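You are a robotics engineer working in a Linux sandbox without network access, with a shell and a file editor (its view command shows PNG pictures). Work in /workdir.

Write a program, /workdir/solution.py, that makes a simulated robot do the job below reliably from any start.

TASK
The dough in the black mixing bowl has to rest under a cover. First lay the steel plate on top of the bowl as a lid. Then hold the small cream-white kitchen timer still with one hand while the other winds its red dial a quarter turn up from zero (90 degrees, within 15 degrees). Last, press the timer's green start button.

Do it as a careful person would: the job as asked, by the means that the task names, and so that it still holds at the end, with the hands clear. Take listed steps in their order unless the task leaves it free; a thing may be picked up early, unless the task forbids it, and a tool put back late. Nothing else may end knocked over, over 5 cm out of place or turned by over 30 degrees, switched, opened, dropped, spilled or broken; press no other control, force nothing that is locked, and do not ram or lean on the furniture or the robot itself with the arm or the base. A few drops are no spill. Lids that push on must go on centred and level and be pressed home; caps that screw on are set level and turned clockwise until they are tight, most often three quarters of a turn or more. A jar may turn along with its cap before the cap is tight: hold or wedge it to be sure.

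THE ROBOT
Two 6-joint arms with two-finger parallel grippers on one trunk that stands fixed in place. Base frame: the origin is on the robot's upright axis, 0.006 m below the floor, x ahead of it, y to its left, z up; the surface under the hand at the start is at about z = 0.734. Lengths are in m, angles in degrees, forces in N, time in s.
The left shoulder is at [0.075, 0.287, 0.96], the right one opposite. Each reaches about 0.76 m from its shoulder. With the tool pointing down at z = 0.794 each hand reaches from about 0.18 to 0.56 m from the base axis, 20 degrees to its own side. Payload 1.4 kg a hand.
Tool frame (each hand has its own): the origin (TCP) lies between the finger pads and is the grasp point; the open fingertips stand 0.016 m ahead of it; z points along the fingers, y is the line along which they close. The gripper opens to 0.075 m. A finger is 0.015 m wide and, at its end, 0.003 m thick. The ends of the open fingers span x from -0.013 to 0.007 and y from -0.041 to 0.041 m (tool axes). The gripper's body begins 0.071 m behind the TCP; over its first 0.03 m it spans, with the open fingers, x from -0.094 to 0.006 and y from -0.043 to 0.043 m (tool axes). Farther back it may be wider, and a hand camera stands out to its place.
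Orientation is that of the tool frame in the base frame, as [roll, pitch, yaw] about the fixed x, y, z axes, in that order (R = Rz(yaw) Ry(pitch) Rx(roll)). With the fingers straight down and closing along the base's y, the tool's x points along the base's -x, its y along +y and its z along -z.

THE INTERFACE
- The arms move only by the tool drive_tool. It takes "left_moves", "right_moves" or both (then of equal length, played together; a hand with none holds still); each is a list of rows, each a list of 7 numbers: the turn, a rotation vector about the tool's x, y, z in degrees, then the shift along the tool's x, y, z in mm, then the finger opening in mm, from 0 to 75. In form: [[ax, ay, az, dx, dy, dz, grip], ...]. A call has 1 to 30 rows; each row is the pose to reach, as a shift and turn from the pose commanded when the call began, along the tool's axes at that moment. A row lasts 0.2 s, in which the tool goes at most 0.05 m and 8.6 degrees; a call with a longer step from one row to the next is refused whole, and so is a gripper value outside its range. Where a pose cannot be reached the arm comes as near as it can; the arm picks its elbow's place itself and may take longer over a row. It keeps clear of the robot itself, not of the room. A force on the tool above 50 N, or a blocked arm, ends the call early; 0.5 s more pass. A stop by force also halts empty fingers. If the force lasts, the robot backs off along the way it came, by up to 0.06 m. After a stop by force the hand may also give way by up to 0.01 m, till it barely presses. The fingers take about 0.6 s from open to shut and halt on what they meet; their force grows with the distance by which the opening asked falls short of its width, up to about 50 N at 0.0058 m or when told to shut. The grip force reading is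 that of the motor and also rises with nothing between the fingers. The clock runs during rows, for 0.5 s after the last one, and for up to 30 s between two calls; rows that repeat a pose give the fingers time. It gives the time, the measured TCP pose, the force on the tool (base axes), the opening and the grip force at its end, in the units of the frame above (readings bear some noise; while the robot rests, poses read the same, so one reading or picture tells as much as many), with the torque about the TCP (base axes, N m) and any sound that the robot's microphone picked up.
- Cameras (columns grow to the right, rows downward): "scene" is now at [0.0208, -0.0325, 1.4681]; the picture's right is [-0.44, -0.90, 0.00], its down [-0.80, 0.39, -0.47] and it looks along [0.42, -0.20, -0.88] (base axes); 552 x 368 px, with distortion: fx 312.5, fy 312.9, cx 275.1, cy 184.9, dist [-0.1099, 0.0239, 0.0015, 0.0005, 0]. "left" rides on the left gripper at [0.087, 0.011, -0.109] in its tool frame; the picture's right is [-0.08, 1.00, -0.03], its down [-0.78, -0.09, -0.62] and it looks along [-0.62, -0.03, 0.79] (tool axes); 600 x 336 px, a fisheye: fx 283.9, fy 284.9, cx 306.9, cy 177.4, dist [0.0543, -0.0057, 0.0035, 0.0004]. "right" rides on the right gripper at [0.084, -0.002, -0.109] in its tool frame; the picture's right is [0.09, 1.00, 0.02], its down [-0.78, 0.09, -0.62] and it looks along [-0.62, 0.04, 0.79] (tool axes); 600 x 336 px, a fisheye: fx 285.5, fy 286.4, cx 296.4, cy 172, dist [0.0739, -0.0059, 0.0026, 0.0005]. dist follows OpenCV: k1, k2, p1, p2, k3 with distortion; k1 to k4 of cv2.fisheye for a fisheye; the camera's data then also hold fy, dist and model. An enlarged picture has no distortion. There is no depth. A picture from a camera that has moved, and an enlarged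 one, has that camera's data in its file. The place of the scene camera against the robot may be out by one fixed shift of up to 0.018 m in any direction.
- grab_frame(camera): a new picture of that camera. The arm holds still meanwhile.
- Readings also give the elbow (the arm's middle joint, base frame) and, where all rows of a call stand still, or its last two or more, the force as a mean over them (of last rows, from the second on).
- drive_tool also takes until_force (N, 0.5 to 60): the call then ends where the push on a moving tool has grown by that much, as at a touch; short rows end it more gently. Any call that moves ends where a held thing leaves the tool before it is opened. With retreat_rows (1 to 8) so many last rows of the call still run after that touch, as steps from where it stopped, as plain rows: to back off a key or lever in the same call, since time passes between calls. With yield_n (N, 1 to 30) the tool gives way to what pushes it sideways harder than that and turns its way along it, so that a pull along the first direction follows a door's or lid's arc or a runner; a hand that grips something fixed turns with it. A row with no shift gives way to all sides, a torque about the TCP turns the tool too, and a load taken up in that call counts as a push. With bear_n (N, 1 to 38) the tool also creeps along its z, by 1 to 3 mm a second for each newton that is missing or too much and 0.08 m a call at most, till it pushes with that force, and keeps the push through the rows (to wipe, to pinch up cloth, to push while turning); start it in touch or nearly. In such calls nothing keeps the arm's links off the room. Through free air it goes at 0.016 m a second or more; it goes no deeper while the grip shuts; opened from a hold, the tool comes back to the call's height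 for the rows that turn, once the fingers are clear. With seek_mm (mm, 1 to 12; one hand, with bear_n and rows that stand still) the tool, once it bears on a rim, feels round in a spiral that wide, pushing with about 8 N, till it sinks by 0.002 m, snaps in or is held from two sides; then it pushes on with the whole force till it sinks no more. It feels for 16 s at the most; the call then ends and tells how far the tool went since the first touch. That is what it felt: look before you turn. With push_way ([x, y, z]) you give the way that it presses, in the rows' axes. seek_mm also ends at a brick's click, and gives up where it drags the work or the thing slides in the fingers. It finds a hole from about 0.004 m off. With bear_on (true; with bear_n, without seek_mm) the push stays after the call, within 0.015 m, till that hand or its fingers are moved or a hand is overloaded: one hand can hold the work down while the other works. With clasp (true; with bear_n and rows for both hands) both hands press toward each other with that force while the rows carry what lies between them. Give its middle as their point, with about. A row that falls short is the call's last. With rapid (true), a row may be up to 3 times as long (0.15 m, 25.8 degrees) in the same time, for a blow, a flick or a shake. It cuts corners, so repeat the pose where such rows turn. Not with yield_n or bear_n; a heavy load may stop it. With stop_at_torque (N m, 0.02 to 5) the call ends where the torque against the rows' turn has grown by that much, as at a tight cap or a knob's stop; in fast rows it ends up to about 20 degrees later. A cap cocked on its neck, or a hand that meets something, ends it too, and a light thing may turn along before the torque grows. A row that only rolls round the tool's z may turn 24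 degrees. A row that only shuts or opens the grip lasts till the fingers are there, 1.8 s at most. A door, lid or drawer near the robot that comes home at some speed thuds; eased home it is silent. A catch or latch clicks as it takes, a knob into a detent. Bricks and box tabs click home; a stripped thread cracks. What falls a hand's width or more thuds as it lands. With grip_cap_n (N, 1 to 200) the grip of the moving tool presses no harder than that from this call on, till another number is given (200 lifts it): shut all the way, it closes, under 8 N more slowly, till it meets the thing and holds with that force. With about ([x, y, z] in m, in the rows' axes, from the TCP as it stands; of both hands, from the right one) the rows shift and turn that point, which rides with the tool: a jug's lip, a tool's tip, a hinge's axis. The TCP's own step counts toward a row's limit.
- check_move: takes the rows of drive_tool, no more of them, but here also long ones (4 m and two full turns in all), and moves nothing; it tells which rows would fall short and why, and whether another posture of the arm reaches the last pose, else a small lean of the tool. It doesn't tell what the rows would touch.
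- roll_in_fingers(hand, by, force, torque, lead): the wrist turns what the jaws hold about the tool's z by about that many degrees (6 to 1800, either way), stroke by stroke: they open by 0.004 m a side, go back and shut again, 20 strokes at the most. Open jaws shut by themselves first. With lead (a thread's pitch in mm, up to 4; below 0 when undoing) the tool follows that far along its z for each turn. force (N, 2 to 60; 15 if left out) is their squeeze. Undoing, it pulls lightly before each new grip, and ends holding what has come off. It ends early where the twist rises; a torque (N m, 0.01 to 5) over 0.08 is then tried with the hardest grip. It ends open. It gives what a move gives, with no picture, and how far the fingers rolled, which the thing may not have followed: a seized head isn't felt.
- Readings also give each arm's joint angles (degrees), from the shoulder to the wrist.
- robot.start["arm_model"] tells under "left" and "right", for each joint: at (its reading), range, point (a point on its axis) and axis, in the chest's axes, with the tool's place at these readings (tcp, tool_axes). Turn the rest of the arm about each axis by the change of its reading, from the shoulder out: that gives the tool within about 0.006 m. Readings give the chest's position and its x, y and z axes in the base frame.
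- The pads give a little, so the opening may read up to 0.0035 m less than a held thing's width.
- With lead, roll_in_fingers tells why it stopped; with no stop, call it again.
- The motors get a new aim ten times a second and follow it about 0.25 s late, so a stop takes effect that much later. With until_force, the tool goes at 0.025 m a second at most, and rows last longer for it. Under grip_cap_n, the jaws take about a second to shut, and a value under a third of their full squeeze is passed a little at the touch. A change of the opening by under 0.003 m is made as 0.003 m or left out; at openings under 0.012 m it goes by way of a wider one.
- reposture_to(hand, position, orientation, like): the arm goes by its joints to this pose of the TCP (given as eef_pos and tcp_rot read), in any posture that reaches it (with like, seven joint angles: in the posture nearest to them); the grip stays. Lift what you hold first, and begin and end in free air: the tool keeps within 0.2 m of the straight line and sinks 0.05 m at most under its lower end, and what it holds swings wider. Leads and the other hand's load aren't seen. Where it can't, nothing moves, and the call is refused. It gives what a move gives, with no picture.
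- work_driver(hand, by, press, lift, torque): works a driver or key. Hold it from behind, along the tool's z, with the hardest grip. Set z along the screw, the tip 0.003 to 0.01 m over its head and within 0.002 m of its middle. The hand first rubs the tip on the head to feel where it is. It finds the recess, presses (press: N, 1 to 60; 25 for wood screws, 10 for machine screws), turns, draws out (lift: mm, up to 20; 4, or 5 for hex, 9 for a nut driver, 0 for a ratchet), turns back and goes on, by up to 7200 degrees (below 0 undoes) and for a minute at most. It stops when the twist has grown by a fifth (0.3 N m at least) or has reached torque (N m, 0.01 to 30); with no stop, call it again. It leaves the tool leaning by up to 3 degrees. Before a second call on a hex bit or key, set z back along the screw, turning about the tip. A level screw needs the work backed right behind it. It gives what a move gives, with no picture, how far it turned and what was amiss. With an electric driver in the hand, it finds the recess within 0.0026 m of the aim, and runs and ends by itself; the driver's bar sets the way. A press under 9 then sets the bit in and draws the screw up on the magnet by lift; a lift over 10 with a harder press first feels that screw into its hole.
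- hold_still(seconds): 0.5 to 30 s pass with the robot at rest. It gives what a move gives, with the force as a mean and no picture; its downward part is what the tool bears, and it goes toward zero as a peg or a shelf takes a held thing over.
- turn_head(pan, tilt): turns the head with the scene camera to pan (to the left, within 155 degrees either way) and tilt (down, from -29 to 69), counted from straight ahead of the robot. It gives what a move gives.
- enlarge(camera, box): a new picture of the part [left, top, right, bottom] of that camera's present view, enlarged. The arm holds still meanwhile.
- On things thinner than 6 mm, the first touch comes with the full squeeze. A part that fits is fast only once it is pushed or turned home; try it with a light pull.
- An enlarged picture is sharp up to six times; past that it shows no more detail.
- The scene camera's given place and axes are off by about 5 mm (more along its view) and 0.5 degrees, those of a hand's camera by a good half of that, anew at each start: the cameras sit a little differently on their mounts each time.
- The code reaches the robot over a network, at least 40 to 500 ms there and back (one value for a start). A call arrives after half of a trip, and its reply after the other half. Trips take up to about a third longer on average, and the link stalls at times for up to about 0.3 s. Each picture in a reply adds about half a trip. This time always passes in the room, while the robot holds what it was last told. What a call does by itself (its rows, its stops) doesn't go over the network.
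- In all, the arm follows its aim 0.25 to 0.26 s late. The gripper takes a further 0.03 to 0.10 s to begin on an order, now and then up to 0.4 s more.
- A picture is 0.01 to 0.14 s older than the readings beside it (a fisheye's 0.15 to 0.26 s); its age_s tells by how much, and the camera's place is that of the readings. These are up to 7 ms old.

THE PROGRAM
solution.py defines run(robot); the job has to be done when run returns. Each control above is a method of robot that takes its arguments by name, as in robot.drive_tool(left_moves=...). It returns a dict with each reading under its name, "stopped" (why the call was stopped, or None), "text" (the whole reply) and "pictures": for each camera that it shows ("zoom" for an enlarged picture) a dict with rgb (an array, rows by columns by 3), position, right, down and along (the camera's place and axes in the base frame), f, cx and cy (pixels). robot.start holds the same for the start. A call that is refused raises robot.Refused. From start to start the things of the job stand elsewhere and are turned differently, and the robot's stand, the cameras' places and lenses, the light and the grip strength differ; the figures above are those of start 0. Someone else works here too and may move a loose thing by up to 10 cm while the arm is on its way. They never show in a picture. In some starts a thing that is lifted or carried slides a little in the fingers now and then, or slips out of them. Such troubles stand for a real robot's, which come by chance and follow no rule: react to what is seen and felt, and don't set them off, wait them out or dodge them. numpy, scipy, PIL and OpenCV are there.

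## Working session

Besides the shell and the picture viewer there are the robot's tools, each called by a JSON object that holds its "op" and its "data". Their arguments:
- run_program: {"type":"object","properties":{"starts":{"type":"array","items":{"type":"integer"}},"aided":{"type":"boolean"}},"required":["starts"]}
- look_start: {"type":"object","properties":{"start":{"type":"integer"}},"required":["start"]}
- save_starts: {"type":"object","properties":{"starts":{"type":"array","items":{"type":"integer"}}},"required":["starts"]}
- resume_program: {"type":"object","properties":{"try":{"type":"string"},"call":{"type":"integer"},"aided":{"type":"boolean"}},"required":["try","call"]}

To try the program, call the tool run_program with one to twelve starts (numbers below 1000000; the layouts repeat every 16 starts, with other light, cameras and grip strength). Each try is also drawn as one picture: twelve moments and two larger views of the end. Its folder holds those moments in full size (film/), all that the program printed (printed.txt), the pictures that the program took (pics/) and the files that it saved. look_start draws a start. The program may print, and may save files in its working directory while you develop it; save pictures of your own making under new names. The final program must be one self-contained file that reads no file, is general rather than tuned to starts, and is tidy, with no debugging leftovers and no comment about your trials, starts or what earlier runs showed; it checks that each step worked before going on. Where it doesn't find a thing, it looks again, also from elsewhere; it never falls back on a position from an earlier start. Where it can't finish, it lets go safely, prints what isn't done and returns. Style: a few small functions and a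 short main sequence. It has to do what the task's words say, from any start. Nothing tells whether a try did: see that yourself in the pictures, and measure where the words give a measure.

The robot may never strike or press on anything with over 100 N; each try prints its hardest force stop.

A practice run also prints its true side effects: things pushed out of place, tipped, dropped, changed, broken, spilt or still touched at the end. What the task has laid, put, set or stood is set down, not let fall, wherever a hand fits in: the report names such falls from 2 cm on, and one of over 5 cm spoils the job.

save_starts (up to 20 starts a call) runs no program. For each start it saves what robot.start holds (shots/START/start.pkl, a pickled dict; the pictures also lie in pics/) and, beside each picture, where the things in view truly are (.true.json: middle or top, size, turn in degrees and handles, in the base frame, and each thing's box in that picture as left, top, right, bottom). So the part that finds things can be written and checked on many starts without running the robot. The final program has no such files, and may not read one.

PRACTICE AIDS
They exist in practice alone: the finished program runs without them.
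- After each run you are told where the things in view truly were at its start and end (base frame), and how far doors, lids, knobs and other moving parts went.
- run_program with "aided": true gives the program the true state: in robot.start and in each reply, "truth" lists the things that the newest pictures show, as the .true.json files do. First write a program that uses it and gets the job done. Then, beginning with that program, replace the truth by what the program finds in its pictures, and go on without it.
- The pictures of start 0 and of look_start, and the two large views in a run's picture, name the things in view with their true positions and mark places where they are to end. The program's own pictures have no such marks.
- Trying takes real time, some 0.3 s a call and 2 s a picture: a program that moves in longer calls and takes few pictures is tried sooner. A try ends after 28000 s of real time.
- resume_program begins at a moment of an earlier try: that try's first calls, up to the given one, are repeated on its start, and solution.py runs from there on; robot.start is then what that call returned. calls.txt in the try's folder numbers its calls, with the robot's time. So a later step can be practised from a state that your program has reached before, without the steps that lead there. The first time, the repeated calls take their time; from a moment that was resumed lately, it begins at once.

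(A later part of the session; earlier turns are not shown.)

View /workdir/pics/end043.png

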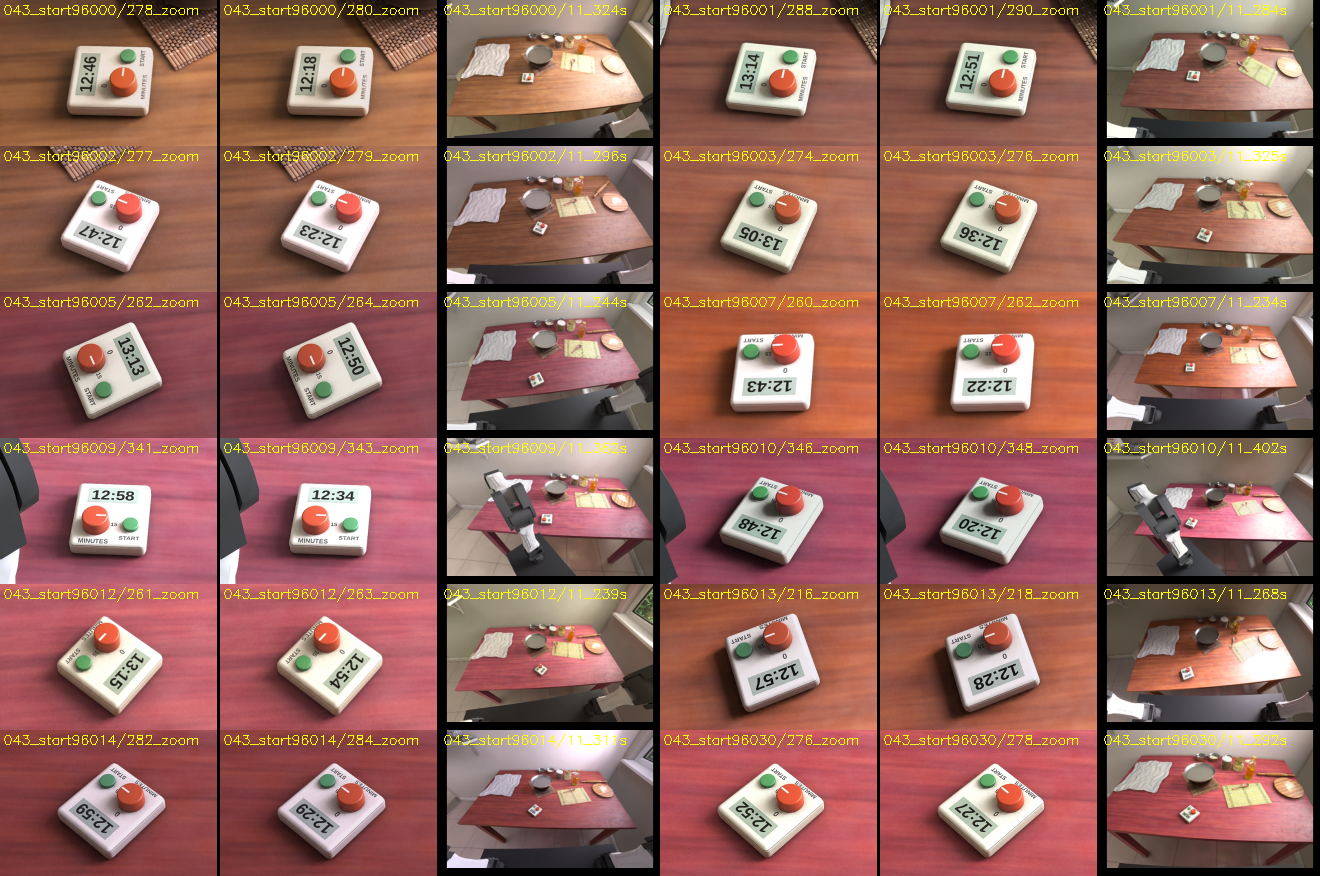

